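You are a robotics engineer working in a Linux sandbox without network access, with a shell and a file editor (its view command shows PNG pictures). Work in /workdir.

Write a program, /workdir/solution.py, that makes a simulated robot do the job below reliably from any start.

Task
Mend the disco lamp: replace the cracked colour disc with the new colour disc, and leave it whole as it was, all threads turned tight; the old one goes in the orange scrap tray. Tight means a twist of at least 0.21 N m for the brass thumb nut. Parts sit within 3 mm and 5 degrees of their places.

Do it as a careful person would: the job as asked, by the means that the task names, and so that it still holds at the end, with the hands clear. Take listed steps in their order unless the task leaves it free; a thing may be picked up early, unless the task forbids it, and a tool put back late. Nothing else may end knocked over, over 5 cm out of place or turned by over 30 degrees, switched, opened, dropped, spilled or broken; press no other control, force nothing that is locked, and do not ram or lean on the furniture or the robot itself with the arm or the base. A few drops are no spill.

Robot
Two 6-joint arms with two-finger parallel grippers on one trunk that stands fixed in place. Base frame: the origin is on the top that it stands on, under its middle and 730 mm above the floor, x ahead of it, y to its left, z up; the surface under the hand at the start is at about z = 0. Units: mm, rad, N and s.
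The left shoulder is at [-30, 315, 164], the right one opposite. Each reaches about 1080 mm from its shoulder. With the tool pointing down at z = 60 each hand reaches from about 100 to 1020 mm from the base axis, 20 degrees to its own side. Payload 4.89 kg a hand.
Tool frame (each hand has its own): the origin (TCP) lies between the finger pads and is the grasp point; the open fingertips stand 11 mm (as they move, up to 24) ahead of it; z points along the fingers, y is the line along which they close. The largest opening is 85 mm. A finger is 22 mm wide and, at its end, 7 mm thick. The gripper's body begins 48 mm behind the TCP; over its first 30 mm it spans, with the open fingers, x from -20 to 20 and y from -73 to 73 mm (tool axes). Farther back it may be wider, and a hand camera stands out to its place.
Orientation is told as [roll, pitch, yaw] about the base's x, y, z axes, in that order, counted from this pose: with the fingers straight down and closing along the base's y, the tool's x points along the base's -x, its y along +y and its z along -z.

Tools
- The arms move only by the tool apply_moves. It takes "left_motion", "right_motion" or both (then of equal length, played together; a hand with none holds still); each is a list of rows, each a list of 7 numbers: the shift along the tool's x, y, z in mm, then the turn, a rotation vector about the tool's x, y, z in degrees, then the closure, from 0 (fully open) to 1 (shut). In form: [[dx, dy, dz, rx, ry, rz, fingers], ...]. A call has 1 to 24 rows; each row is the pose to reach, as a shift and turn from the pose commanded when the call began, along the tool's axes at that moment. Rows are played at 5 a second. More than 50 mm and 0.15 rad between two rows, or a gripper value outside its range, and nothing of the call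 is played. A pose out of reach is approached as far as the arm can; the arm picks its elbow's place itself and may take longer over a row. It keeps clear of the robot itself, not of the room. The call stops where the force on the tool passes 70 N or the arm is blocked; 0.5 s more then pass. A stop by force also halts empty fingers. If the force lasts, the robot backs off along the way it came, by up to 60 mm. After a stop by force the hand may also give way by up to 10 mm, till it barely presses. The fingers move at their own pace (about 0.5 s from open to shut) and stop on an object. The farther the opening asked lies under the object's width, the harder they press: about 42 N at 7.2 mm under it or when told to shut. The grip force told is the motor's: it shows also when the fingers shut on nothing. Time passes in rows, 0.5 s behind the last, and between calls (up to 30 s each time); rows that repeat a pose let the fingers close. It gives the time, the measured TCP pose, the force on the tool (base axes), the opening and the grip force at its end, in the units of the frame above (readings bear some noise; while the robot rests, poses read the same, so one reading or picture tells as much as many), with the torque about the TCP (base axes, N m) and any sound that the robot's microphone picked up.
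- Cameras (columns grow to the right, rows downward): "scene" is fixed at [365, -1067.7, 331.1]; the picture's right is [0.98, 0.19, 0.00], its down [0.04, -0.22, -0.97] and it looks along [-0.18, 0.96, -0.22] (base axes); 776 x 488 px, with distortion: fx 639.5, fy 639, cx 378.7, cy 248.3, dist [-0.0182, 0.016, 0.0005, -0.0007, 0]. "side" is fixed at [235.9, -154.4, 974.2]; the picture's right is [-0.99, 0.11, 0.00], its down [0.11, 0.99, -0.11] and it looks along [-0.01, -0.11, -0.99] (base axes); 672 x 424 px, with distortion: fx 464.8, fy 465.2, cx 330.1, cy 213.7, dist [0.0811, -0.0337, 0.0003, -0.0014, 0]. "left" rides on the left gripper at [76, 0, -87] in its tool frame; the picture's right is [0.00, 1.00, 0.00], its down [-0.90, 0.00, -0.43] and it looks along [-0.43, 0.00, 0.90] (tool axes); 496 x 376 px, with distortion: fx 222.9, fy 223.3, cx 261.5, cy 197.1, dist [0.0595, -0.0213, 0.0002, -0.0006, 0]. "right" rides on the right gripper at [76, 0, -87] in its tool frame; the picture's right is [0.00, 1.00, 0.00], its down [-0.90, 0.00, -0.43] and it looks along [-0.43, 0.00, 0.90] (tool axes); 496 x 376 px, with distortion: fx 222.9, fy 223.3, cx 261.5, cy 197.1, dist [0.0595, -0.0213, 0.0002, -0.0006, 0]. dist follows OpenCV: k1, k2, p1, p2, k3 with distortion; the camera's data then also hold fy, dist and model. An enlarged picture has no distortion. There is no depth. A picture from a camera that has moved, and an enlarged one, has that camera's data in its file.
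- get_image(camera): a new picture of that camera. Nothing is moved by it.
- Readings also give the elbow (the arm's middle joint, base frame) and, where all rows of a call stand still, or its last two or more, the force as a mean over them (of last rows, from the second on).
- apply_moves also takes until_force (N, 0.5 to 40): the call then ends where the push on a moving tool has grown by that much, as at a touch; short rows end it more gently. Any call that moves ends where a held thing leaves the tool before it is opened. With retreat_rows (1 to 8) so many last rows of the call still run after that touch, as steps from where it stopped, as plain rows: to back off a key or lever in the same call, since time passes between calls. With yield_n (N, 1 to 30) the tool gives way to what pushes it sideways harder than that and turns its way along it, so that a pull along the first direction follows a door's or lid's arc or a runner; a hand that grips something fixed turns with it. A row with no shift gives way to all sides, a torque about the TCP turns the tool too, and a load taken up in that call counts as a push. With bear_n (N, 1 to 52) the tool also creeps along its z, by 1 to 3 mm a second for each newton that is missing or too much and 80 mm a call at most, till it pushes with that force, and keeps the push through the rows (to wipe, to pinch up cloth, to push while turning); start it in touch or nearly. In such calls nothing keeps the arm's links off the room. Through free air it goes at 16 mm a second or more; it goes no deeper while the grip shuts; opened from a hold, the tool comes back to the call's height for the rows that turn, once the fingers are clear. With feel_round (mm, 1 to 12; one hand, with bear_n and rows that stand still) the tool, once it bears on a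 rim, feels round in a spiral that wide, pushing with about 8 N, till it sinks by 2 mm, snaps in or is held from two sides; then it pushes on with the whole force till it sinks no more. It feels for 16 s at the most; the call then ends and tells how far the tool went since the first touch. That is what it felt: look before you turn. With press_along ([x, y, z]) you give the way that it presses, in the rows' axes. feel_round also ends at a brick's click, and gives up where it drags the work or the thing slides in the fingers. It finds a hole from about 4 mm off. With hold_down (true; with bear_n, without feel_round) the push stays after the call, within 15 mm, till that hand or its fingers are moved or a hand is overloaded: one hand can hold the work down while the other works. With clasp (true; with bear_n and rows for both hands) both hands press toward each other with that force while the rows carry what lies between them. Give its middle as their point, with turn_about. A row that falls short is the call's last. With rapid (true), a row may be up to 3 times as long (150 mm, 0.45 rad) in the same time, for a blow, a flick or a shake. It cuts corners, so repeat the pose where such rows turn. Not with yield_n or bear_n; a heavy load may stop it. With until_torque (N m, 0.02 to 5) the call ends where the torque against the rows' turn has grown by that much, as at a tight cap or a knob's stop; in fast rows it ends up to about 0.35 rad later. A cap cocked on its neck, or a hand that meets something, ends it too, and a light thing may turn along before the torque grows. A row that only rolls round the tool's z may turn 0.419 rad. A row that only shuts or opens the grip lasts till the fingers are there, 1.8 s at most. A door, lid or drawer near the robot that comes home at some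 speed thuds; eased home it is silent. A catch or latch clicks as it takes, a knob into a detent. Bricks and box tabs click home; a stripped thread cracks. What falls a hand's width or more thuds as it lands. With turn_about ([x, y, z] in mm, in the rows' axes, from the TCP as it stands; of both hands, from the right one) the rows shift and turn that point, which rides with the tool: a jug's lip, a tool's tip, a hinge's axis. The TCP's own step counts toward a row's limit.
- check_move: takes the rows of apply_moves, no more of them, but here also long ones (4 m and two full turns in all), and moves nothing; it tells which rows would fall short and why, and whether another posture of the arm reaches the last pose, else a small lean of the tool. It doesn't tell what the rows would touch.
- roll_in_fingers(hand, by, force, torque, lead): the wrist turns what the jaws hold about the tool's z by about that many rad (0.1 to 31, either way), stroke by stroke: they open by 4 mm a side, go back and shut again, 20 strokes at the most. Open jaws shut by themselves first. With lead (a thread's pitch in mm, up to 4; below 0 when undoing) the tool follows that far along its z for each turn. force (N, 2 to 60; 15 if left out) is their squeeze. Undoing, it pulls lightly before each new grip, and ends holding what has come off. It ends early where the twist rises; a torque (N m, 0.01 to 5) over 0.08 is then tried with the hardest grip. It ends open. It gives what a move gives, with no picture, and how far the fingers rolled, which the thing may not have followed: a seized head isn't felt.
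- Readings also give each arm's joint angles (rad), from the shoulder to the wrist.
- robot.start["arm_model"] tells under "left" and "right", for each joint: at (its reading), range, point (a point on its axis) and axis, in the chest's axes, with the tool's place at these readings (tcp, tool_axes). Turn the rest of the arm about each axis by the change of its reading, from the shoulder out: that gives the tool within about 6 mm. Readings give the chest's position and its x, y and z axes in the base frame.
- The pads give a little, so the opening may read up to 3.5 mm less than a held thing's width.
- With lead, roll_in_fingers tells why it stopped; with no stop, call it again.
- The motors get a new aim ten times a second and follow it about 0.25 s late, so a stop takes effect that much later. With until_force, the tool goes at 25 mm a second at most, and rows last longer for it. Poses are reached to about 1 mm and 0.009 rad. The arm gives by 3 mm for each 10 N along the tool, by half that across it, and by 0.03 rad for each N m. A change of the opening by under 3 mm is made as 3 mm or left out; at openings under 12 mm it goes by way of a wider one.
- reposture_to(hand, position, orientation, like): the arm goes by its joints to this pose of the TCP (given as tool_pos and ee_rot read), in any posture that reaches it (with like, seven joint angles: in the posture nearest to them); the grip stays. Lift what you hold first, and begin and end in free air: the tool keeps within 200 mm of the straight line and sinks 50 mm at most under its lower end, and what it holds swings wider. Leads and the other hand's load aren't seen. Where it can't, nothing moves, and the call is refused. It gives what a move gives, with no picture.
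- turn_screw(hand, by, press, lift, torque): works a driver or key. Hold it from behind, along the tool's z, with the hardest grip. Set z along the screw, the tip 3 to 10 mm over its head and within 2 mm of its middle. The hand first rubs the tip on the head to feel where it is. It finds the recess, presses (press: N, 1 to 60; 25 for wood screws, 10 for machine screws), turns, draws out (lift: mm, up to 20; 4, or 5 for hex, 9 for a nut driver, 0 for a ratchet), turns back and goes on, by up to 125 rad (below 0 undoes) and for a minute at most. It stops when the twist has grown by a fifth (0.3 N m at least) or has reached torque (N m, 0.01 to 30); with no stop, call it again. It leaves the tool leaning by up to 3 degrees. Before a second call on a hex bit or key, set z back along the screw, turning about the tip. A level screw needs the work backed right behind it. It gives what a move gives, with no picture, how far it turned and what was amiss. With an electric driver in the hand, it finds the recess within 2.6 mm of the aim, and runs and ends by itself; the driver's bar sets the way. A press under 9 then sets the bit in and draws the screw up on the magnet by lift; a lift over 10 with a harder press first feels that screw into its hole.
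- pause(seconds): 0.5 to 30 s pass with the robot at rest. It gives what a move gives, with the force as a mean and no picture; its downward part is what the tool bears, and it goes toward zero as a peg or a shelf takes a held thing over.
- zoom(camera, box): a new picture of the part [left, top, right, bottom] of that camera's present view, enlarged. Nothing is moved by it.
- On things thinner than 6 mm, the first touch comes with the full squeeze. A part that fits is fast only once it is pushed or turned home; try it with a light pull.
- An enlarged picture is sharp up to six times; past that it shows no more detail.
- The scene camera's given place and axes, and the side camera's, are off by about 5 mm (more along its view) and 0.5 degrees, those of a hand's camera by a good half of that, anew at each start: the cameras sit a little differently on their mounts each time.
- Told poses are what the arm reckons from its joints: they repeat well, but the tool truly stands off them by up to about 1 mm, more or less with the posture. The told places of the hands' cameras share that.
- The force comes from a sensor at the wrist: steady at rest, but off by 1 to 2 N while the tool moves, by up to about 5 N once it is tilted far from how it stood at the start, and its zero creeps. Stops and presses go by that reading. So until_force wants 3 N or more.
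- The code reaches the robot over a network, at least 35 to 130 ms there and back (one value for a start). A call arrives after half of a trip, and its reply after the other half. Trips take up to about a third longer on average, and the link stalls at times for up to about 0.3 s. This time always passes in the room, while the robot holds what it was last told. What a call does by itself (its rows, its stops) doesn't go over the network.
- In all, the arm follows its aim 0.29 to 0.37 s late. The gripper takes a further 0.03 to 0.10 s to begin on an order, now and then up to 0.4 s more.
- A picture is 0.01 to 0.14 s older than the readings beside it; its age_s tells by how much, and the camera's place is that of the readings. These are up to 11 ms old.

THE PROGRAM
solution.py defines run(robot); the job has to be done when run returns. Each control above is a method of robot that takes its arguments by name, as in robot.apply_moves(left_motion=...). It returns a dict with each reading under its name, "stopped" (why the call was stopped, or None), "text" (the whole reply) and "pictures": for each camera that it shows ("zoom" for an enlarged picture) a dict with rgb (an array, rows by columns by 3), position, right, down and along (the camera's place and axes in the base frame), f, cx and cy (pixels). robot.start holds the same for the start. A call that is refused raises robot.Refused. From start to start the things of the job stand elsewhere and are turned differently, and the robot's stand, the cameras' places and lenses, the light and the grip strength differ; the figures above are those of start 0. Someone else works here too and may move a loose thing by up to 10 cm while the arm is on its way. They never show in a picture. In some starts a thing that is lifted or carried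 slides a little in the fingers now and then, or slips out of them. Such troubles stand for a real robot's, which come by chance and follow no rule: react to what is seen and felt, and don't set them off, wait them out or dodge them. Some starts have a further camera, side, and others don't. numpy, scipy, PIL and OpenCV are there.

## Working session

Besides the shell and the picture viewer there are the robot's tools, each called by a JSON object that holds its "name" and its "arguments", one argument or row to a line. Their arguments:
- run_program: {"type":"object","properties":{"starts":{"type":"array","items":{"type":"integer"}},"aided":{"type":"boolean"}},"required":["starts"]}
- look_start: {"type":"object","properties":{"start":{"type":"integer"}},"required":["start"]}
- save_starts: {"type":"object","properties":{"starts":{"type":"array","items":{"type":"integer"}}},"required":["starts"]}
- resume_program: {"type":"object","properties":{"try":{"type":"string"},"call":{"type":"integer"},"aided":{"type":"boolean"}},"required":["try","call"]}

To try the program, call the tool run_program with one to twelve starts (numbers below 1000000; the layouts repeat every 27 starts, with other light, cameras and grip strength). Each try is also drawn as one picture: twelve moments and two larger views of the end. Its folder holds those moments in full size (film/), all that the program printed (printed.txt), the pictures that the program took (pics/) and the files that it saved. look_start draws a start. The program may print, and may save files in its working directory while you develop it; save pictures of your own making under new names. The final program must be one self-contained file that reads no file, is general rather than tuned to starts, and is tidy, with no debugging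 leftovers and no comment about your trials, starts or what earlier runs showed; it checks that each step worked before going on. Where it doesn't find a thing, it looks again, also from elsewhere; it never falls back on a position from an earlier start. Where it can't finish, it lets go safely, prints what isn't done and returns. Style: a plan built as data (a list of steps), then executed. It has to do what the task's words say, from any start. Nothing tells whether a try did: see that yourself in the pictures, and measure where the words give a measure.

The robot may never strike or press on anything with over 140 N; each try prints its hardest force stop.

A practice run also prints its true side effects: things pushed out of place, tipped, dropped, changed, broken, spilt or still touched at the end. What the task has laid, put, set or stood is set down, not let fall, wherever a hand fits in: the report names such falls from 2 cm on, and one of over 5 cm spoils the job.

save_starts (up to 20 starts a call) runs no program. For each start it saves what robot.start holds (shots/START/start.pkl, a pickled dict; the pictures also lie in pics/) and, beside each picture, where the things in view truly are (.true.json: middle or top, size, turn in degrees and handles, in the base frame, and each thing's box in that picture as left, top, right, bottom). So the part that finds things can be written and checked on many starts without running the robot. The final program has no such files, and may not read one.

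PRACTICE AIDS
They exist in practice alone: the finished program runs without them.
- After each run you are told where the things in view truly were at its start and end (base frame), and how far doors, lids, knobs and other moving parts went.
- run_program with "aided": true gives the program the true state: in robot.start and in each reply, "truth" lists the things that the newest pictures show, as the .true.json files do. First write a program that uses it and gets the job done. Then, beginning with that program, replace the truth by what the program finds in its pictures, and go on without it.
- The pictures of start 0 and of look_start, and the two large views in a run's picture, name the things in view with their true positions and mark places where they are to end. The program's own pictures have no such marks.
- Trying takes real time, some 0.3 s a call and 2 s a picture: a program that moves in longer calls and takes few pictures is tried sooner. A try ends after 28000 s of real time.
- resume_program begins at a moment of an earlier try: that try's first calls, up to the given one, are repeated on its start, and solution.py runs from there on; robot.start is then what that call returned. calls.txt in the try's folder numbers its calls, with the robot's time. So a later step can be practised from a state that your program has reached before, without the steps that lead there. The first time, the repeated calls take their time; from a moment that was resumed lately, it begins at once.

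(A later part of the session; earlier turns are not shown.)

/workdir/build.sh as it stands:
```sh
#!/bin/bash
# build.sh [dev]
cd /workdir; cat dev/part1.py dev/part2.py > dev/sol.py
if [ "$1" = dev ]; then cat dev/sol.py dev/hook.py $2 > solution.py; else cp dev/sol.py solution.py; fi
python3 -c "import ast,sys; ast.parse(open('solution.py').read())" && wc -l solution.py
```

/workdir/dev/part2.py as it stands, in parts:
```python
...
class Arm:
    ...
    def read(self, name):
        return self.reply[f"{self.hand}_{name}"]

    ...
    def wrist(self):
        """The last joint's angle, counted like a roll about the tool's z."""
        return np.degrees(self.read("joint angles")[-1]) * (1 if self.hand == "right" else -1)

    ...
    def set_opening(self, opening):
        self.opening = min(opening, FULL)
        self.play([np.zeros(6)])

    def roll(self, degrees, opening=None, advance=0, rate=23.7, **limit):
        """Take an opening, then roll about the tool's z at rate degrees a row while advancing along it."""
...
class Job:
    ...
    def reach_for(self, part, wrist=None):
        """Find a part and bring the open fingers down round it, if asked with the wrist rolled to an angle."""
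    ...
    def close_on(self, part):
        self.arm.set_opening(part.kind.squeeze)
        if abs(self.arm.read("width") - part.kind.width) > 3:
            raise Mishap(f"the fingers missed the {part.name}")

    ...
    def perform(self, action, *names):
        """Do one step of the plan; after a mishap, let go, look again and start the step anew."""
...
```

View /workdir/runs/014_start34/film.png

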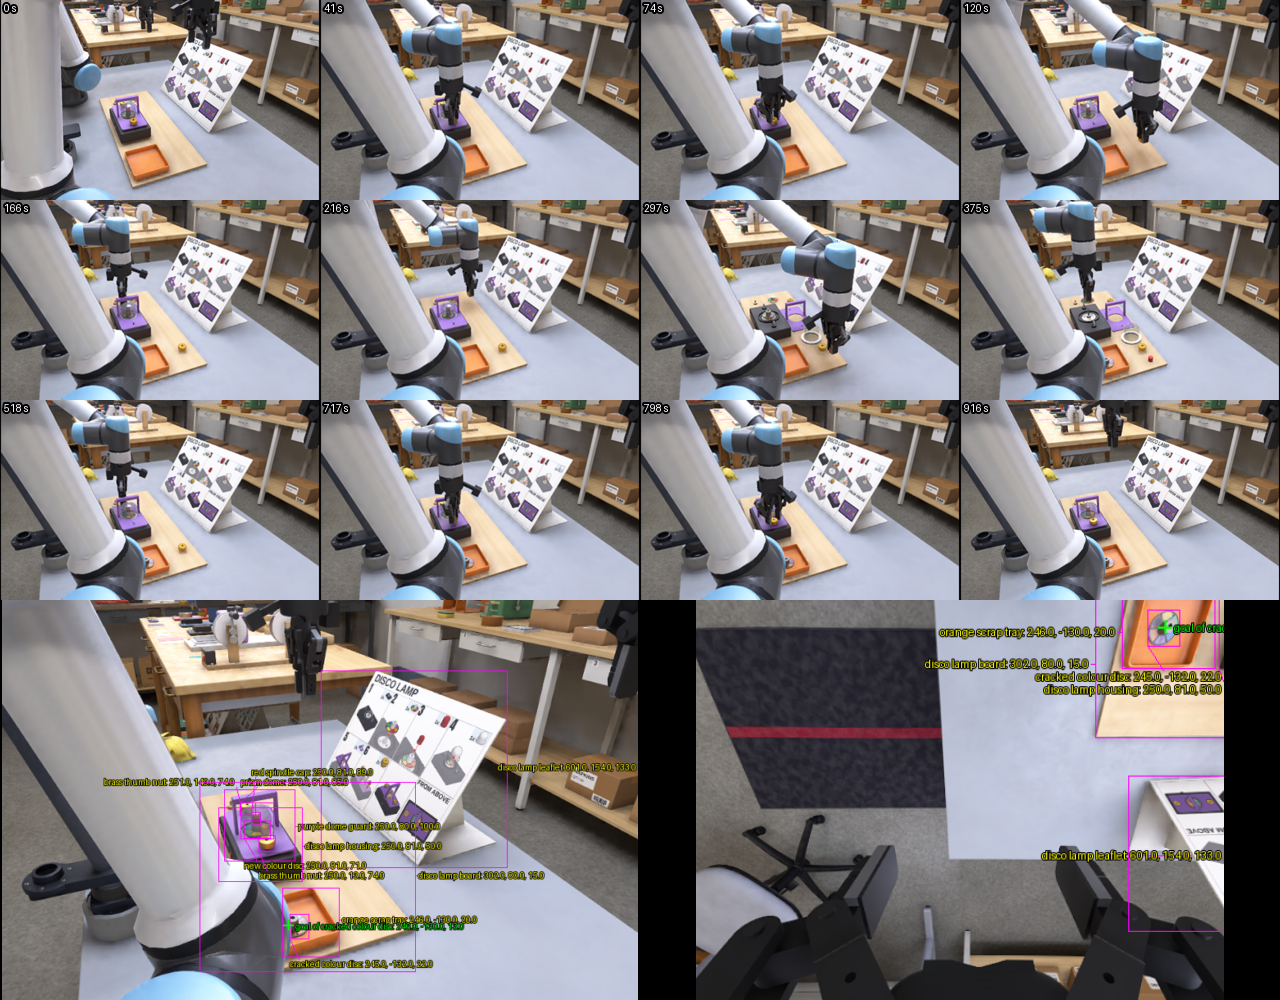

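```bash
cd /workdir && cut -c1-170 runs/014_start34/printed.txt | tail -n +251 | grep -v "block\|release" | head -260 | cut -c1-150 | awk 'NR<=140'
```

```text
241 459s fit/take/reach_for [366.8 101.2  95. ] [ 0. -0.  0.] F [-0.3  0.3  0.6] T -0.02 w 32.5
242 460s fit/take/close_on [366.8 101.3  95.1] [-0. -0.  0.] F [-0.7  0.2  0.6] T -0.03 w 14.0
243 463s fit/take/lift [366.5 101.8 154.6] [ 0. -0.  0.] F [-0.2  0.3 -0.6] T -0.02 w 14.0
244 465s fit/measure_lamp/travel [342.2  81.3 206.8] [0. 0. 0.] F [ 0.2  0.  -0.7] T -0.02 w 14.0
     245 rings2x1 [252.85  13.25  77.  ] d [-0.03  0.34  0.  ] ax [0. 0.] q1.00 [true new colour disc [250.0, 80.0] z[62.0, 80.0] tilt 0]
     246 rings2x1 [251.71 149.24  77.  ] d [-0.01  0.33  0.  ] ax [0. 0.] q1.00 [true new colour disc [250.0, 80.0] z[62.0, 80.0] tilt 0]
247 467s fit/bring/travel [252.1  81.5 207.5] [0. 0. 0.] F [-0.1  0.1 -0.5] T 0.0 w 14.0
     248 rings4x1 [252.22 149.74 125.4 ] d [ 0.99  0.23 -0.  ] ax [ 0.2 -0.1] q0.94 [true prism dome [251.0, 80.0] z[54.0, 116.0] tilt 0]
     249 rings4x1 [253.54  13.72 125.4 ] d [ 1.22  0.2  -0.  ] ax [ 0.2 -0.1] q0.88 [true prism dome [251.0, 80.0] z[54.0, 116.0] tilt 0]
250 469s fit/bring [251.1  80.7 206.5] [0. 0. 0.] F [-0.2  0.  -0.4] T 0.0 w 14.0
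251 474s fit/lower [251.9  80.3 147.2] [-0. -0.  1.] F [0.2 0.7 0.9] T 0.0 w 14.0 stopped in row 22 (left hand): the force on the tool changed by as m
== fit left nut call 255 fix [-0.36  0.67  0.12  0.04  0.03  0.01] lamp (array([252.28,  81.24]), -89.52)
257 481s find/approach/travel [392.9 231.8 101.2] [-0. -0.  1.] F [-0.4  0.8  0.9] T 0.01 w 36.8
     258 rings3.33x1 [392.82 231.92  27.  ] d [ 0.12 -0.11  0.  ] ax [0. 0.] q1.00 [true brass thumb nut [391.0, 231.0] z[9.0, 27.0] tilt 0]
260 482s fit/take/reach_for [392.9 231.7 101.3] [-0. -0.  0.] F [-0.5  0.2  0.3] T 0.0 w 36.8
261 485s fit/take/reach_for [393.  231.8  41. ] [-0. -0.  0.] F [-0.2  0.2  0.8] T 0.0 w 36.8
262 487s fit/take/close_on [393.  231.8  41.1] [-0. -0.  0.] F [0.1 0.  0.8] T -0.01 w 25.9
263 490s fit/take/lift [392.2 232.  101.3] [-0. -0.  0.] F [ 0.   0.7 -0.7] T -0.03 w 25.9
264 493s fit/measure_lamp/travel [342.1  82.2 157. ] [-0. -0.  1.] F [0.1 0.3 0.3] T -0.02 w 25.9
     265 rings2x1 [252.96  12.97  77.  ] d [ 0.11 -0.27  0.  ] ax [0. 0.] q1.00 [true new colour disc [250.0, 80.0] z[62.0, 80.0] tilt 0]
     266 rings2x1 [251.81 149.18  77.  ] d [ 0.11 -0.06  0.  ] ax [0. 0.] q1.00 [true new colour disc [250.0, 80.0] z[62.0, 80.0] tilt 0]
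267 495s fit/bring/travel [251.9 149.3 163.2] [ 0. -0.  1.] F [0.2 0.2 0.1] T -0.01 w 25.9
     268 rings3.33x1 [251.51 149.03 149.1 ] d [-0.2  -0.42 -0.  ] ax [ 0.  -0.1] q0.86 [true brass thumb nut [250.0, 148.0] z[131.0, 149.0] tilt 0]
269 496s fit/bring [252.  149.2 162.8] [ 0. -0.  1.] F [-0.3  0.1 -0.2] T 0.0 w 25.9
270 501s fit/lower [252.2 149.1 102.8] [ 0. -0.  1.] F [ 0.  -0.2  1.2] T 0.0 w 25.9 stopped in row 22 (left hand): the force on the tool changed by a
     274 rings3.33x1 [251.83 149.18  89.  ] d [0.01 0.1  0.  ] ax [0. 0.] q1.00 [true brass thumb nut [250.0, 148.0] z[71.0, 89.0] tilt 0]
== tighten left nut call 274 fix [-0.36  0.67  0.12  0.04  0.03  0.01] lamp (array([252.39,  81.08]), -89.52)
276 508s find/approach/travel [251.8 149.1 163. ] [-0. -0. 60.] F [-0.1  0.1  0.2] T -0.02 w 37.1
     277 rings3.33x1 [251.61 149.5   89.  ] d [-0.22  0.32  0.  ] ax [0. 0.] q0.99 [true brass thumb nut [250.0, 148.0] z[71.0, 89.0] tilt 0]
279 509s tighten/reach_for [252.  149.1 163. ] [ 0.  0. 61.] F [0.  0.1 0.2] T -0.03 w 37.1
280 511s tighten/reach_for [251.3 149.5 162.9] [  0.   0. 135.] F [-0.2  0.1  0.2] T -0.03 w 37.1
281 514s tighten/reach_for [251.4 149.3 103.1] [  0.   0. 135.] F [0.2 0.2 0.8] T -0.01 w 37.1
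282 518s tighten [251.6 149.1 102.4] [ -0.  -0. 163.] F [ 0.2 -0.9  0.9] T 0.0 w 25.9
283 522s tighten [251.4 149.4 102.2] [  0.   0. 135.] F [-0.3 -0.1  0.7] T -0.02 w 35.3
284 526s tighten [250.8 149.1 101.2] [ -0.  -0. 163.] F [ 0.  -0.3  1.1] T 0.02 w 27.6
285 530s tighten [251.8 149.3 100.9] [  0.   0. 135.] F [0.2 0.2 0.5] T -0.02 w 34.6
286 534s tighten [251.1 149.4 100.2] [  0.  -0. 163.] F [-0.4 -1.   0.7] T 0.0 w 27.3
287 538s tighten [251.2 149.5 100.3] [ -0.   0. 136.] F [0.1 0.2 0.3] T -0.01 w 35.7
288 543s tighten [251.1 149.2  99.7] [ -0.  -0. 163.] F [-0.2 -0.7  0.6] T 0.0 w 25.9
289 547s tighten [251.3 149.5 100. ] [  0.   0. 135.] F [-0.1  0.4  0.6] T -0.03 w 35.3
290 551s tighten [251.  149.3  99.2] [  0.  -0. 163.] F [-3.   1.5  1.4] T 0.01 w 27.6
291 555s tighten [251.3 149.4  98.9] [  0.   0. 135.] F [-0.2  0.2  0.4] T -0.02 w 34.6
292 564s tighten [250.4 149.5  98.5] [  0.   0. -31.] F [-3.2  1.8  1.6] T 0.01 w 27.6
293 569s tighten [251.2 149.4  97.9] [ -0.   0. 163.] F [0.3 0.2 0.9] T 0.03 w 27.3
294 574s tighten [251.3 149.6  97.5] [  0.   0. 135.] F [0.  0.6 0.5] T 0.0 w 34.6
295 579s tighten [250.7 149.9  97.1] [  0.   0. -31.] F [-2.8  1.3  1.8] T 0.02 w 25.9
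296 582s tighten [251.1 150.1  97. ] [ -0.   0. -75.] F [-0.4  0.4  1. ] T -0.12 w 25.9 stopped in row 7 (left hand): the torque grew by the amount as
297 583s tighten/turn_tight [251.1 150.1  96.9] [ -0.   0. -75.] F [-0.2 -0.2  0.9] T -0.01 w 37.4
301 587s tighten/turn_tight [250.8 150.2  97. ] [ -0.   0. -75.] F [-1.   0.7  1.3] T -0.01 w 25.9
302 588s tighten/turn_tight [250.9 150.2  97. ] [ -0.   0. -79.] F [-0.2  0.7  0.9] T 0.1 w 25.9
303 589s tighten/turn_tight [250.9 150.2  97. ] [ -0.   0. -83.] F [0.1 0.1 0.5] T 0.18 w 25.9
304 590s tighten/turn_tight [251.  150.2  97. ] [ -0.   0. -87.] F [-1.3  0.7  2.6] T 0.17 w 25.9
305 591s tighten/turn_tight [251.  150.2  97. ] [ -0.   0. -91.] F [-0.3  0.4  1.7] T 0.22 w 25.9
306 592s tighten/turn_tight [251.  150.2  97. ] [ -0.   0. -94.] F [-0.2  0.3  1.4] T 0.28 w 25.9
307 592s tighten/turn_tight [251.  150.2  97. ] [ -0.   0. -98.] F [ 1.4 -0.2  1.1] T 0.29 w 25.9
308 593s tighten/turn_tight [251.1 150.2  97. ] [  -0.    0. -103.] F [ 0.3 -0.3  0.8] T 0.44 w 25.9
312 598s tighten/turn_tight [251.1 150.3  97. ] [  -0.    0. -106.] F [-0.7  0.   1. ] T 0.52 w 25.9
316 602s tighten/turn_tight [251.2 150.3  96.9] [  -0.    0. -110.] F [-0.8  0.2  1.1] T 0.56 w 25.9
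320 606s tighten/turn_tight [251.3 150.3  96.9] [  -0.    0. -114.] F [-0.9  0.2  1.4] T 0.67 w 26.2
324 610s tighten/turn_tight [251.4 150.4  96.8] [  -0.    0. -118.] F [0.  0.5 0.8] T 0.59 w 26.9
328 614s tighten/turn_tight [251.3 150.   96.8] [  -0.   -0. -122.] F [-0.1  0.2  1.4] T 0.53 w 27.3
332 618s tighten/turn_tight [251.3 150.1  96.7] [  -0.   -0. -126.] F [-0.2  0.1  0.7] T 0.48 w 27.6
336 622s tighten/turn_tight [251.4 150.1  96.7] [  -0.   -0. -131.] F [0.  0.  0.6] T 0.43 w 27.6
340 627s tighten/turn_tight [251.5 150.1  96.6] [  -0.   -0. -134.] F [0.1 0.  0.7] T 0.34 w 28.0
344 631s tighten/turn_tight [251.6 150.1  96.6] [  -0.   -0. -139.] F [0.  0.1 0.7] T 0.29 w 28.0
345 632s tighten/turn_tight [251.6 150.1  96.6] [  -0.   -0. -143.] F [ 2.9 -1.2  0.4] T 0.2 w 28.0
346 633s tighten/turn_tight [251.5 150.1  96.6] [   0.    0. -147.] F [ 2.7 -1.4  0.5] T 0.11 w 27.6
347 634s tighten/turn_tight [251.5 150.   96.6] [   0.    0. -151.] F [ 0.1 -0.1  0.6] T 0.05 w 27.3
348 634s tighten/turn_tight [251.5 149.9  96.6] [   0.    0. -156.] F [0.4 0.5 0.6] T -0.09 w 26.9
349 638s tighten [251.2 150.1  96.8] [ -0.  -0. 136.] F [0.  0.1 0.3] T -0.01 w 35.7
350 639s tighten [250.8 149.8  96.8] [  0.  -0. 135.] F [-0.3  0.4  1. ] T -0.22 w 28.0 stopped in row 3 (left hand): the torque grew by the amount as
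351 641s tighten/turn_tight [250.8 149.8  96.8] [  0.  -0. 136.] F [0.1 0.6 0.6] T -0.02 w 37.1
355 645s tighten/turn_tight [250.4 149.9  96.9] [  0.  -0. 136.] F [-0.7  1.2  1.7] T 0.04 w 28.0
356 646s tighten/turn_tight [250.5 149.9  96.9] [  0.  -0. 132.] F [-0.4 -0.2  0.5] T 0.29 w 28.0
357 647s tighten/turn_tight [250.4 149.9  96.9] [  0.  -0. 128.] F [-0.4  0.5  0.6] T 0.2 w 28.0
358 648s tighten/turn_tight [250.4 149.9  96.9] [  0.  -0. 124.] F [-0.3  0.3  0.3] T 0.13 w 27.6
359 648s tighten/turn_tight [250.4 149.9  96.9] [  0.  -0. 120.] F [0.1 0.5 0.5] T 0.07 w 27.3
360 649s tighten/turn_tight [250.4 149.9  96.9] [  0.  -0. 115.] F [0.3 0.7 0.3] T -0.02 w 26.9
361 650s tighten/turn_tight [250.4 149.9  96.9] [  0.  -0. 112.] F [0.3 0.5 0.9] T -0.04 w 25.9
362 651s tighten/turn_tight [250.5 150.   96.9] [  0.   0. 108.] F [-0.2  0.2  0.6] T 0.49 w 25.9
366 655s tighten/turn_tight [250.5 150.1  96.8] [  0.   0. 105.] F [-0.2  0.1  0.5] T 0.68 w 26.2
370 660s tighten [250.5 150.2  96.8] [  0.   0. 104.] F [-0.1  0.2  0.5] T -0.02 w 36.4
371 661s tighten [250.5 150.3 157.2] [  0.   0. 104.] F [-0.2  0.   0. ] T -0.03 w 36.4
372 663s tighten [250.3 150.  157. ] [  0.   0. -31.] F [ 0.3 -0.6  0.8] T -0.03 w 36.4
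374 667s tighten/approach/travel [251.9 149.2 156.8] [-0. -0. 61.] F [-0.2 -0.2  0.9] T -0.02 w 36.4
     375 rings3.33x1 [251.49 150.11  83.  ] d [-0.33  1.03  0.  ] ax [0. 0.] q0.98 [true brass thumb nut [250.0, 149.0] z[65.0, 83.0] tilt 0]
== fit right nut call 375 fix [-0.36  0.67  0.12  0.04  0.03  0.01] lamp (array([252.39,  81.08]), -89.52)
377 671s find/approach/travel [ 379.3 -112.3  101.3] [0. 0. 1.] F [0.  0.  0.8] T -0.01 w 36.4
     378 rings3.33x1 [ 378.68 -112.75   27.  ] d [0.73 0.15 0.  ] ax [0. 0.] q0.95 [true brass thumb nut [377.0, -114.0] z[9.0, 27.0] tilt 0]
380 672s fit/take/reach_for [ 379.3 -112.2  101.5] [-0.  0.  1.] F [ 0.  -0.3  0.8] T -0.01 w 36.4
381 675s fit/take/reach_for [ 379.7 -112.3   41.1] [0. 0. 1.] F [0.4 0.  1. ] T 0.01 w 36.4
382 676s fit/take/close_on [ 379.7 -112.2   41.4] [0. 0. 1.] F [0.5 0.3 1.6] T 0.0 w 27.6
383 679s fit/take/lift [ 379.4 -112.3  101.2] [-0.  0.  1.] F [ 0.2  0.2 -0.1] T -0.02 w 27.6
384 682s fit/measure_lamp/travel [342.3  82.2 156.5] [0. 0. 1.] F [0.1 0.2 0. ] T -0.01 w 27.6
     385 rings2x1 [252.61  13.68  77.  ] d [-0.35  0.6   0.  ] ax [0. 0.] q1.00 [true new colour disc [250.0, 81.0] z[62.0, 80.0] tilt 0]
     386 rings3.33x1 [251.08 149.72  83.  ] d [-0.41 -0.38  0.  ] ax [0. 0.] q0.97 [true brass thumb nut [250.0, 149.0] z[65.0, 83.0] tilt 0]
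387 684s fit/bring/travel [253.7  14.4 163.4] [-0.  0.  1.] F [-0.3  0.6  0. ] T 0.01 w 27.6
     388 rings3.33x1 [253.04  14.35 149.  ] d [ 0.36  0.53 -0.  ] ax [-0.   0.1] q0.93 [true brass thumb nut [251.0, 14.0] z[131.0, 149.0] tilt 1]
389 685s fit/bring [253.7  13.5 163.3] [-0.  0.  1.] F [0.2 0.2 0. ] T -0.01 w 27.6
390 690s fit/lower [253.9  13.4 108.2] [-0.  0.  1.] F [0.5 0.6 0.2] T -0.02 w 27.6 stopped in row 21 (left hand): the force on the tool changed by as
391 691s fit/lower [253.7  13.6 103.3] [0. 0. 1.] F [0.7 0.  1.4] T 0.01 w 27.6 stopped in row 4 (left hand): the force on the tool changed by as much
     395 rings3.33x1 [252.7   13.78  89.  ] d [0.09 0.08 0.  ] ax [0. 0.] q0.96 [true brass thumb nut [251.0, 13.0] z[71.0, 89.0] tilt 0]
== tighten right nut call 395 fix [-0.36  0.67  0.12  0.04  0.03  0.01] lamp (array([251.84,  81.7 ]), -89.36)
397 698s find/approach/travel [253.5  13.9 163.1] [-0.  0. 61.] F [0.3 0.  0.3] T -0.03 w 36.8
     398 rings3.33x1 [252.63  13.88  89.  ] d [-0.07  0.1   0.  ] ax [0. 0.] q1.00 [true brass thumb nut [251.0, 13.0] z[71.0, 89.0] tilt 0]
400 700s tighten/reach_for [252.5  14.  162.9] [-0.  0. 61.] F [0.  0.  0.1] T -0.03 w 36.8
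401 701s tighten/reach_for [252.6  14.1 162.7] [  0.   0. 119.] F [0.2 0.7 0.7] T -0.02 w 36.8
402 704s tighten/reach_for [252.7  13.8 103.2] [  0.   0. 119.] F [0.3 0.  1.1] T 0.01 w 36.8
403 708s tighten [252.1  13.6 102.5] [  0.  -0. 147.] F [-3.9 -0.8  1.4] T 0.02 w 25.9
404 712s tighten [252.9  13.7 102.1] [  0.   0. 119.] F [-0.5  0.2  0.6] T -0.01 w 35.7
405 717s tighten [252.6  13.5 101.2] [ -0.   0. 147.] F [-0.1  0.   0.8] T 0.03 w 27.6
406 721s tighten [252.7  13.9 100.8] [ -0.  -0. 118.] F [0.4 0.2 0.5] T -0.02 w 34.6
407 725s tighten [252.4  13.7 100.8] [ -0.  -0. 146.] F [-2.7  1.9  1.7] T 0.01 w 27.6
408 729s tighten [252.5  13.7 100. ] [ -0.  -0. 119.] F [0.2 0.1 1. ] T 0.0 w 34.6
409 733s tighten [252.2  13.7  99.6] [ -0.   0. 146.] F [0.4 0.2 0.5] T 0.02 w 25.9
410 737s tighten [252.9  13.8  99.5] [ -0.   0. 119.] F [0.1 0.3 0.4] T -0.01 w 35.7
411 741s tighten [252.5  13.5  98.5] [ -0.  -0. 147.] F [ 0.3 -0.1  0.6] T 0.0 w 27.6
412 745s tighten [252.3  13.7  98. ] [ -0.   0. 119.] F [-0.1 -0.1  0.7] T -0.01 w 34.6
413 751s tighten [252.3  13.9  97.7] [  0.   0. -47.] F [-0.2  0.3  0.8] T -0.01 w 27.3
414 758s tighten [252.4  13.7  97.2] [ -0.  -0. 146.] F [0.6 0.4 1.8] T 0.0 w 27.3
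415 762s tighten [252.6  13.8  97.5] [ -0.   0. 119.] F [0.1 0.5 0.3] T -0.02 w 35.7
416 769s tighten [252.2  13.8  97.3] [  0.   0. -18.] F [0.2 0.  0.6] T -0.06 w 25.9 stopped in row 19 (left hand): the torque grew by the amount aske
417 770s tighten/turn_tight [252.2  13.8  97.2] [  0.   0. -18.] F [0.2 0.1 0.3] T -0.01 w 37.1
421 774s tighten/turn_tight [252.1  13.8  97.3] [  0.   0. -18.] F [-0.1 -0.1  0.6] T -0.01 w 25.9
422 775s tighten/turn_tight [252.1  13.8  97.3] [  0.   0. -22.] F [0.2 0.3 0.4] T 0.05 w 25.9
423 776s tighten/turn_tight [252.1  13.8  97.3] [  0.   0. -26.] F [ 0.4 -0.1  0.5] T 0.05 w 25.9
424 777s tighten/turn_tight [252.1  13.8  97.3] [  0.   0. -30.] F [ 0.1 -0.1  0.6] T 0.06 w 25.9
425 778s tighten/turn_tight [252.1  13.8  97.3] [  0.   0. -34.] F [-0.2 -0.1  0.6] T 0.04 w 25.9
426 779s tighten/turn_tight [252.1  13.8  97.3] [  0.   0. -38.] F [0.4 0.1 0.2] T 0.06 w 25.9
427 780s tighten/turn_tight [252.1  13.8  97.3] [  0.   0. -42.] F [0.1 0.2 0.5] T 0.07 w 25.9
428 781s tighten/turn_tight [252.1  13.8  97.3] [  0.   0. -46.] F [ 0.3 -0.1  0.3] T 0.07 w 25.9
429 782s tighten/turn_tight [252.1  13.8  97.3] [  0.   0. -50.] F [0.3 0.4 0.7] T 0.06 w 25.9
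430 782s tighten/turn_tight [252.1  13.8  97.3] [  0.   0. -54.] F [0.1 0.3 0.6] T 0.07 w 25.9
431 783s tighten/turn_tight [252.1  13.8  97.2] [  0.   0. -58.] F [0.5 0.1 0.8] T 0.08 w 25.9
432 784s tighten/turn_tight [252.1  13.8  97.2] [  0.   0. -62.] F [0.5 0.3 0.1] T 0.11 w 25.9
433 785s tighten/turn_tight [252.1  13.8  97.2] [  0.   0. -66.] F [-0.2 -0.1  0.6] T 0.07 w 25.9
434 786s tighten/turn_tight [252.1  13.8  97.2] [  0.   0. -70.] F [0.1 0.3 0.4] T 0.09 w 25.9
435 787s tighten/turn_tight [252.1  13.8  97.2] [  0.   0. -74.] F [ 0.1 -0.2  0.6] T 0.11 w 25.9
436 788s tighten/turn_tight [252.1  13.8  97.2] [  0.   0. -78.] F [ 0.1 -0.2  0.6] T 0.1 w 25.9
437 789s tighten/turn_tight [252.1  13.8  97.2] [  0.   0. -82.] F [0.4 0.  0.7] T 0.11 w 25.9
```

```bash
cd /workdir && grep -n "rings\|block\|==\|: " runs/014_start27/printed.txt | cut -c1-170 | head -90; sed -n 308,312p runs/014_start34/calls.txt | cut -c1-300
```

```text
1:== find_lamp call 0 fix None lamp None
2:     0 block purple [ 260. -265.   65.] -50.0 c0.73
6:     4 block purple [ 258. -265.   65.] -45.0 c0.54
8:     6 block purple [ 260. -269.   65.] -45.0 c0.53
9:== calibrate call 6 fix [0. 0. 0. 0. 0. 0.] lamp (array([ 260., -269.]), -45.0)
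11:     8 rings3.33x2 [ 306.97 -313.04   85.97] d [-1.11  4.04 -0.03] ax [-0.4  1.5] q0.91 
12:     9 rings3.33x2 [ 210.43 -217.24   84.85] d [-1.49  3.67 -1.15] ax [ 0.6 -0.3] q1.00 
14:     11 rings3.33x2 [ 312.42 -312.44   85.52] d [ 4.33  4.65 -0.48] ax [-0.6 -0. ] q1.00 
15:     12 rings3.33x2 [ 215.93 -216.61   84.9 ] d [ 4.01  4.31 -1.1 ] ax [-0.3 -0.1] q0.93 
17:     14 rings3.33x2 [ 305.64 -307.56   85.4 ] d [-2.44  9.52 -0.6 ] ax [ 0.8 -0.1] q0.88 
18:     15 rings3.33x2 [ 209.4  -211.86   85.38] d [-2.52  9.05 -0.62] ax [ 0.3 -0.1] q1.00 
20:     17 block lamp [ 263.32 -263.58   54.  ] -44.8 c0.64
21:     17 block orange [ 408.32 -417.58   22.  ] 50.0 c0.68
22:     17 block wood [ 297.32 -228.58    9.  ] -44.8 c0.79
23:== unscrew right nut call 17 fix [ 0.21  1.89  3.73 -0.23  0.12  0.05] lamp (array([ 261.32, -261.58]), -44.76)
25:     20 rings3.33x1 [ 308.97 -309.88   83.  ] d [-0.63 -0.42  0.  ] ax [0. 0.] q0.91 [true brass thumb nut [310.0, -310.0] z[65.0, 83.0] tilt 0]
50:== set_aside right nut call 45 fix [ 0.21  1.89  3.73 -0.23  0.12  0.05] lamp (array([ 261.32, -261.58]), -44.76)
52:     47 rings3.33x1 [ 486.49 -310.09   62.4 ] d [-0.6  -0.16 -0.  ] ax [ 0.  -0.3] q0.99 [true brass thumb nut [487.0, -310.0] z[44.0, 62.0] tilt 0]
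54:49 123s set_aside/put_down/lower [ 488.3 -309.7   41. ] [ 0.  0. 45.] F [0.4 0.1 1.5] T 0.01 w 27.6 stopped in row 14 (right hand): the force on the tool changed by as
58:     53 rings3.33x1 [ 488.03 -309.01   27.  ] d [0.87 0.82 0.  ] ax [0. 0.] q0.91 [true brass thumb nut [488.0, -310.0] z[9.0, 27.0] tilt 0]
59:== unscrew left nut call 53 fix [ 0.21  1.89  3.73 -0.23  0.12  0.05] lamp (array([ 261.32, -261.58]), -44.76)
61:     56 rings3.33x1 [ 212.95 -213.65   83.  ] d [-0.09  0.05  0.  ] ax [0. 0.] q1.00 [true brass thumb nut [214.0, -213.0] z[65.0, 83.0] tilt 0]
86:== set_aside left nut call 81 fix [ 0.21  1.89  3.73 -0.23  0.12  0.05] lamp (array([ 261.32, -261.58]), -44.76)
88:     83 rings3.33x1 [253.11 -56.01  61.9 ] d [-0.91  0.49  0.  ] ax [0.1 0.2] q0.86 [true brass thumb nut [254.0, -56.0] z[43.0, 61.0] tilt 0]
90:85 219s set_aside/put_down/lower [255.7 -56.8  40.4] [ 0.  0. 45.] F [0.3 0.5 1.3] T 0.0 w 25.9 stopped in row 14 (right hand): the force on the tool changed by as mu
94:     89 rings3.33x1 [255.26 -56.39  27.  ] d [ 1.08 -0.16  0.  ] ax [0. 0.] q1.00 [true brass thumb nut [256.0, -57.0] z[9.0, 27.0] tilt 0]
95:== set_aside guard call 89 fix [ 0.21  1.89  3.73 -0.23  0.12  0.05] lamp (array([ 261.32, -261.58]), -44.76)
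97:     91 block lamp [ 263.32 -263.58   54.  ] -44.8 c0.74
98:     91 block orange [ 408.32 -417.58   22.  ] 40.0 c0.67
100:     94 block purple [ 260.32 -262.58   65.  ] -44.8 c0.70
106:     101 rings4x1 [ 281.75 -117.08   49.  ] d [-0.02 -0.31  0.  ] ax [0. 0.] q0.72 [true brass thumb nut [256.0, -57.0] z[9.0, 27.0] tilt 0]
107:     102 rings4x1 [ 378.68 -212.42   49.  ] d [ 0.21 -0.02  0.  ] ax [0. 0.] q0.93 [true purple dome guard [330.0, -165.0] z[45.0, 123.0] tilt 0]
109:104 246s set_aside/put_down/lower [ 331.  -164.6   95.1] [ 0. -0. 45.] F [0.6 0.2 0.8] T 0.02 w 13.9 stopped in row 14 (right hand): the force on the tool changed by 
113:     108 block purple [ 330.58 -165.81   13.  ] -44.8 c0.76
114:== set_aside dome call 108 fix [ 0.21  1.89  3.73 -0.23  0.12  0.05] lamp (array([ 261.32, -261.58]), -44.76)
116:     110 block lamp [ 263.32 -263.58   54.  ] -44.8 c0.65
117:     110 block orange [ 408.32 -417.58   22.  ] 50.0 c0.67
119:     113 rings36x1 [ 260.59 -261.45   61.2 ] d [-0.73  0.13  0.  ] ax [0. 0.] q0.86 [true cracked colour disc [261.0, -261.0] z[62.0, 80.0] tilt 0]
125:     120 rings36x1 [ 434.61 -266.28   52.1 ] d [-0.32  0.8  -0.  ] ax [-0.1  0.1] q0.75 [true prism dome [435.0, -267.0] z[45.0, 107.0] tilt 0]
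126:     120 rings36x36 [ 434.7  -266.18   51.88] d [-0.22  0.9  -0.22] ax [0.1 0.2] q0.84 
128:122 273s set_aside/put_down/lower [ 435.4 -267.2   41.6] [-0.  0. 45.] F [0.4 1.  0.6] T 0.01 w 56.4 stopped in row 15 (right hand): the force on the tool changed by 
132:     126 rings36x1 [ 434.84 -267.1    16.2 ] d [ 0.18 -0.9   0.  ] ax [0. 0.] q0.96 [true prism dome [435.0, -267.0] z[9.0, 71.0] tilt 0]
133:== set_aside cap call 126 fix [ 0.21  1.89  3.73 -0.23  0.12  0.05] lamp (array([ 261.32, -261.58]), -44.76)
135:     128 block lamp [ 263.32 -263.58   54.  ] -44.8 c0.71
136:     128 block orange [ 408.32 -417.58   22.  ] 50.0 c0.67
138:     131 rings6x1 [ 260.78 -261.45   96.8 ] d [-0.54  0.13  0.  ] ax [0. 0.] q0.95 [true red spindle cap [261.0, -262.0] z[81.0, 97.0] tilt 0]
142:136 293s set_aside/take/lift [ 260.9 -261.2  167.7] [-0.  0. 45.] F [ 0.   0.1 -0.2] T -0.01 w 14.8 heard: pop
144:     138 rings6x1 [ 528.15 -349.     60.2 ] d [-0.65  0.27 -0.  ] ax [-0.1  0.1] q0.77 [true red spindle cap [529.0, -350.0] z[44.0, 60.0] tilt 0]
145:     138 rings6x36 [ 528.52 -348.61   59.45] d [-0.28  0.66 -0.75] ax [0.1 0.4] q0.87 
147:140 302s set_aside/put_down/lower [ 529.6 -350.3   35.5] [-0.  0. 45.] F [0.  0.5 1.2] T 0.0 w 14.8 stopped in row 15 (right hand): the force on the tool changed by a
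151:     144 rings6x1 [ 528.7  -350.39   25.  ] d [0.36 0.27 0.  ] ax [0. 0.] q0.94 [true red spindle cap [529.0, -351.0] z[9.0, 25.0] tilt 0]
152:== scrap cracked disc call 144 fix [ 0.21  1.89  3.73 -0.23  0.12  0.05] lamp (array([ 261.32, -261.58]), -44.76)
154:     146 block lamp [ 263.32 -263.58   54.  ] -44.8 c0.72
155:     146 block orange [ 408.32 -417.58   22.  ] 50.0 c0.68
157:     149 rings3.4x1 [ 260.5  -261.38   80.3 ] d [-0.82  0.21  0.  ] ax [0. 0.] q0.31 [true cracked colour disc [261.0, -262.0] z[62.0, 80.0] tilt 0]
158:     149 rings3.4x95 [ 260.35 -261.48   80.63] d [-0.97  0.1   0.33] ax [-0.9 -0.4] q0.60 
164:     156 rings3.4x1 [ 408.27 -417.24   66.4 ] d [-0.03  0.04  0.  ] ax [-0.  0.] q0.60 [true cracked colour disc [409.0, -418.0] z[48.0, 66.0] tilt 0]
165:     156 rings3.4x36 [ 408.51 -416.95   65.81] d [ 0.21  0.32 -0.59] ax [-0.3  0.3] q0.63 
167:158 334s scrap/put_down/lower [ 409.6 -418.2   43.7] [ 0. -0. 45.] F [0.7 0.1 1. ] T -0.01 w 18.0 stopped in row 14 (right hand): the force on the tool changed by as 
171:     162 rings3.4x1 [ 409.04 -417.91   31.  ] d [ 0.72 -0.32  0.  ] ax [0. 0.] q0.78 [true cracked colour disc [410.0, -418.0] z[13.0, 31.0] tilt 0]
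172:     162 rings3.4x95 [ 408.95 -417.98   31.24] d [ 0.63 -0.4   0.24] ax [-0.   0.1] q0.79 
174:     164 block lamp [ 261.32 -263.58   54.  ] -44.8 c0.72
175:     164 block orange [ 408.32 -417.58   22.  ] 50.0 c0.64
177:     167 rings3.4x1 [ 409.25 -417.93   31.  ] d [ 0.21 -0.02  0.  ] ax [0. 0.] q0.79 [true cracked colour disc [410.0, -418.0] z[13.0, 31.0] tilt 0]
178:     167 rings3.4x95 [ 409.16 -417.99   31.23] d [ 0.12 -0.08  0.23] ax [-0.1  0.1] q0.78 
179:== fit new disc call 167 fix [ 0.21  1.89  3.73 -0.23  0.12  0.05] lamp (array([ 261.32, -261.58]), -44.76)
181:     169 block lamp [ 261.32 -263.58   54.  ] -44.8 c0.72
182:     169 block orange [ 408.32 -417.58   22.  ] 50.0 c0.64
190:    try: _run(_Proxy(robot))
216:    fit = measure(view, kind.rings, part.top, part.axis, others, 11)
218:    kept = find_rings(view, rings, [(top, axis)], reach, warp)
219:  File "solution.py", line 996, in find_rings
220:    print('    ', _S['n'], f'rings{rings[0][0]}x{len(guesses)}', f.top, 'd', f.top - guesses[len(guesses) // 2][0], 'ax', np.degrees(f.axis[:2]).round(1), f'q{f.share
223:    t = min(ts, key=lambda t: np.linalg.norm(np.r_[t['centre'][:2], t['foot_top_z'][1]] - p))
225:    t = min(ts, key=lambda t: np.linalg.norm(np.r_[t['centre'][:2], t['foot_top_z'][1]] - p))
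227:KeyError: 'foot_top_z'
308 593.4 s apply_moves
309 594.5 s pause
310 595.5 s pause
311 596.6 s pause
312 597.5 s apply_moves
```

```bash
cd /workdir && cat > dev/x1.py <<'E'

def _run(robot):
    job = Job(robot)
    job.perform("find_lamp"); job.perform("calibrate")
    arm, nut = job.arm, job.nuts[0]
    def yaw():
        r = robot.get_image(camera=arm.hand)
        ts = [t for t in r['truth'] if 'nut' in t['name']]
        t = min(ts, key=lambda t: np.hypot(*(np.array(t['centre'][:2]) - nut.top[:2])))
        return {k: v for k, v in t.items() if k in ('turned', 'yaw', 'turn', 'foot_top_z')} or t
    def tq(n=3):
        out = [arm.read('wrist_torque')[2]]
        for _ in range(n):
            out.append(robot.pause(seconds=0.5)[arm.hand + '_wrist_torque'][2])
        return out
    job.reach_for(nut, 0)
    job.close_on(nut)
    print('XX start', tq(), yaw())
    for k in range(12):
        arm.roll(-3); print('XX undo', k, round(arm.wrist(), 1), arm.read('width'), tq(2), yaw())
    for k in range(18):
        arm.roll(3); print('XX do', k, round(arm.wrist(), 1), arm.read('width'), tq(4), yaw())
        if arm.read('wrist_torque')[2] > 0.45: break
    arm.set_opening(37); print('XX open', tq(), yaw())
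    job.close_on(nut)
    for k in range(12):
        arm.roll(-3); print('XX undo', k, round(arm.wrist(), 1), arm.read('width'), tq(2), yaw())
E
./build.sh dev dev/x1.py
```

```text
1036 solution.py
```

{"name": "run_program", "arguments": {
  "starts": [34],
  "aided": true
}}

```text
start 34: the program ran to its end; ended at 223 s after 239 calls; force stops 0; side effects: disco nut2 is still touched; picture: runs/015_start34/film.png
truly, at the start (base frame, mm): new colour disc middle [325.0, 284.0, 18.0], turned -15.0 degrees; prism dome middle [250.0, 80.0, 85.0], turned -90.0 degrees; purple dome guard middle [250.0, 80.0, 100.0], turned -90.0 degrees; red spindle cap middle [250.0, 80.0, 89.0], turned -90.0 degrees; brass thumb nut middle [250.0, 148.0, 74.0], turned -90.0 degrees; brass thumb nut middle [250.0, 12.0, 74.0], turned -90.0 degrees; cracked colour disc middle [250.0, 80.0, 71.0], turned -90.0 degrees; disco scrap top [245.0, -130.0, 13.0], turned -90.0 degrees; disco lamp leaflet middle [601.0, 154.0, 133.0], turned -87.0 degrees; disco lamp board middle [300.0, 80.0, 15.0], turned -90.0 degrees; disco lamp housing middle [250.0, 80.0, 50.0], turned -90.0 degrees; orange scrap tray middle [245.0, -130.0, 20.0], turned -90.0 degrees
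truly, at the end (base frame, mm): new colour disc middle [325.0, 284.0, 18.0], turned -15.0 degrees; prism dome middle [250.0, 80.0, 85.0], turned -90.0 degrees; purple dome guard middle [251.0, 80.0, 100.0], turned -90.0 degrees; red spindle cap middle [250.0, 80.0, 89.0], turned -90.0 degrees; brass thumb nut middle [250.0, 148.0, 74.0], turned -90.0 degrees; brass thumb nut middle [250.0, 12.0, 74.0], turned -72.0 degrees; cracked colour disc middle [250.0, 80.0, 71.0], turned -90.0 degrees; disco scrap top [245.0, -130.0, 13.0], turned -90.0 degrees; disco lamp housing middle [250.0, 80.0, 50.0], turned -90.0 degrees; disco lamp board middle [300.0, 80.0, 15.0], turned -90.0 degrees; orange scrap tray middle [245.0, -130.0, 20.0], turned -90.0 degrees; disco lamp leaflet middle [601.0, 154.0, 133.0], turned -87.0 degrees
T 0.08 w 28.0
XX do 16 14.8 28.0 [0.08, 0.03, 0.03, 0.02, 0.02] {'yaw': -104.0, 'foot_top_z': [65.0, 83.0]}
180 175s  [251.4  12.4  97.3] [  0.  -0. -65.] F [0.1 0.2 0.2] T 0.08 w 28.0
XX do 17 17.7 28.0 [0.08, 0.05, 0.04, 0.04, 0.04] {'yaw': -107.0, 'foot_top_z': [65.0, 83.0]}
186 181s  [251.7  12.7  97.2] [  0.  -0. -65.] F [0.4 0.3 0.3] T 0.0 w 36.8
XX open [0.0, -0.01, -0.01, -0.01] {'yaw': -107.0, 'foot_top_z': [65.0, 83.0]}
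191 185s close_on [251.3  12.5  97.3] [  0.  -0. -65.] F [-1.6 -1.2  0.9] T -0.02 w 28.0
192 186s  [251.4  12.5  97.3] [  0.   0. -63.] F [-4.   1.1  1.3] T -0.1 w 28.0
XX undo 0 15.0 28.0 [-0.1, -0.05, -0.03] {'yaw': -104.0, 'foot_top_z': [65.0, 83.0]}
196 189s  [251.5  12.4  97.3] [  0.   0. -60.] F [-3.8  0.9  1.4] T -0.09 w 28.0
XX undo 1 12.2 28.0 [-0.09, -0.04, -0.05] {'yaw': -102.0, 'foot_top_z': [65.0, 83.0]}
200 192s  [251.6  12.4  97.3] [  0.   0. -57.] F [-0.1 -0.3  0.1] T -0.07 w 28.0
XX undo 2 9.2 28.0 [-0.07, -0.04, -0.03] {'yaw': -99.0, 'foot_top_z': [65.0, 83.0]}
204 196s  [251.6  12.5  97.3] [  0.  -0. -54.] F [0.2 0.5 0.2] T -0.08 w 28.0
XX undo 3 6.0 28.0 [-0.08, -0.04, -0.04] {'yaw': -95.0, 'foot_top_z': [65.0, 83.0]}
208 199s  [251.6  12.5  97.3] [  0.  -0. -51.] F [0.3 0.1 0.4] T -0.07 w 28.0
XX undo 4 2.9 28.0 [-0.07, -0.05, -0.03] {'yaw': -92.0, 'foot_top_z': [65.0, 83.0]}
212 202s  [251.6  12.5  97.3] [  0.  -0. -48.] F [ 0.2 -0.1  0.1] T -0.08 w 28.0
XX undo 5 -0.1 28.0 [-0.08, -0.04, -0.04] {'yaw': -89.0, 'foot_top_z': [65.0, 83.0]}
216 205s  [251.6  12.5  97.3] [  0.  -0. -45.] F [0.3 0.  0.4] T -0.08 w 28.0
XX undo 6 -2.8 28.0 [-0.08, -0.04, -0.04] {'yaw': -87.0, 'foot_top_z': [65.0, 83.0]}
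220 208s  [251.7  12.5  97.3] [  0.   0. -42.] F [ 0.4 -1.1  0.5] T -0.1 w 28.0
XX undo 7 -6.0 28.0 [-0.1, -0.04, -0.05] {'yaw': -83.0, 'foot_top_z': [65.0, 83.0]}
224 211s  [251.7  12.5  97.4] [  0.   0. -39.] F [-0.1  0.3  0.6] T -0.08 w 28.0
XX undo 8 -8.7 28.0 [-0.08, -0.04, -0.04] {'yaw': -81.0, 'foot_top_z': [65.0, 83.0]}
228 215s  [251.7  12.5  97.4] [  0.   0. -36.] F [ 0.  -0.6  0.2] T -0.07 w 28.0
XX undo 9 -11.8 28.0 [-0.07, -0.05, -0.04] {'yaw': -78.0, 'foot_top_z': [65.0, 83.0]}
232 218s  [251.7  12.6  97.4] [  0.   0. -33.] F [0.4 0.1 0.4] T -0.07 w 28.0
XX undo 10 -14.9 28.0 [-0.07, -0.05, -0.05] {'yaw': -75.0, 'foot_top_z': [65.0, 83.0]}
236 221s  [251.7  12.6  97.4] [  0.   0. -30.] F [0.9 0.4 0.6] T -0.08 w 28.0
XX undo 11 -17.7 28.0 [-0.08, -0.06, -0.05] {'yaw': -72.0, 'foot_top_z': [65.0, 83.0]}
```

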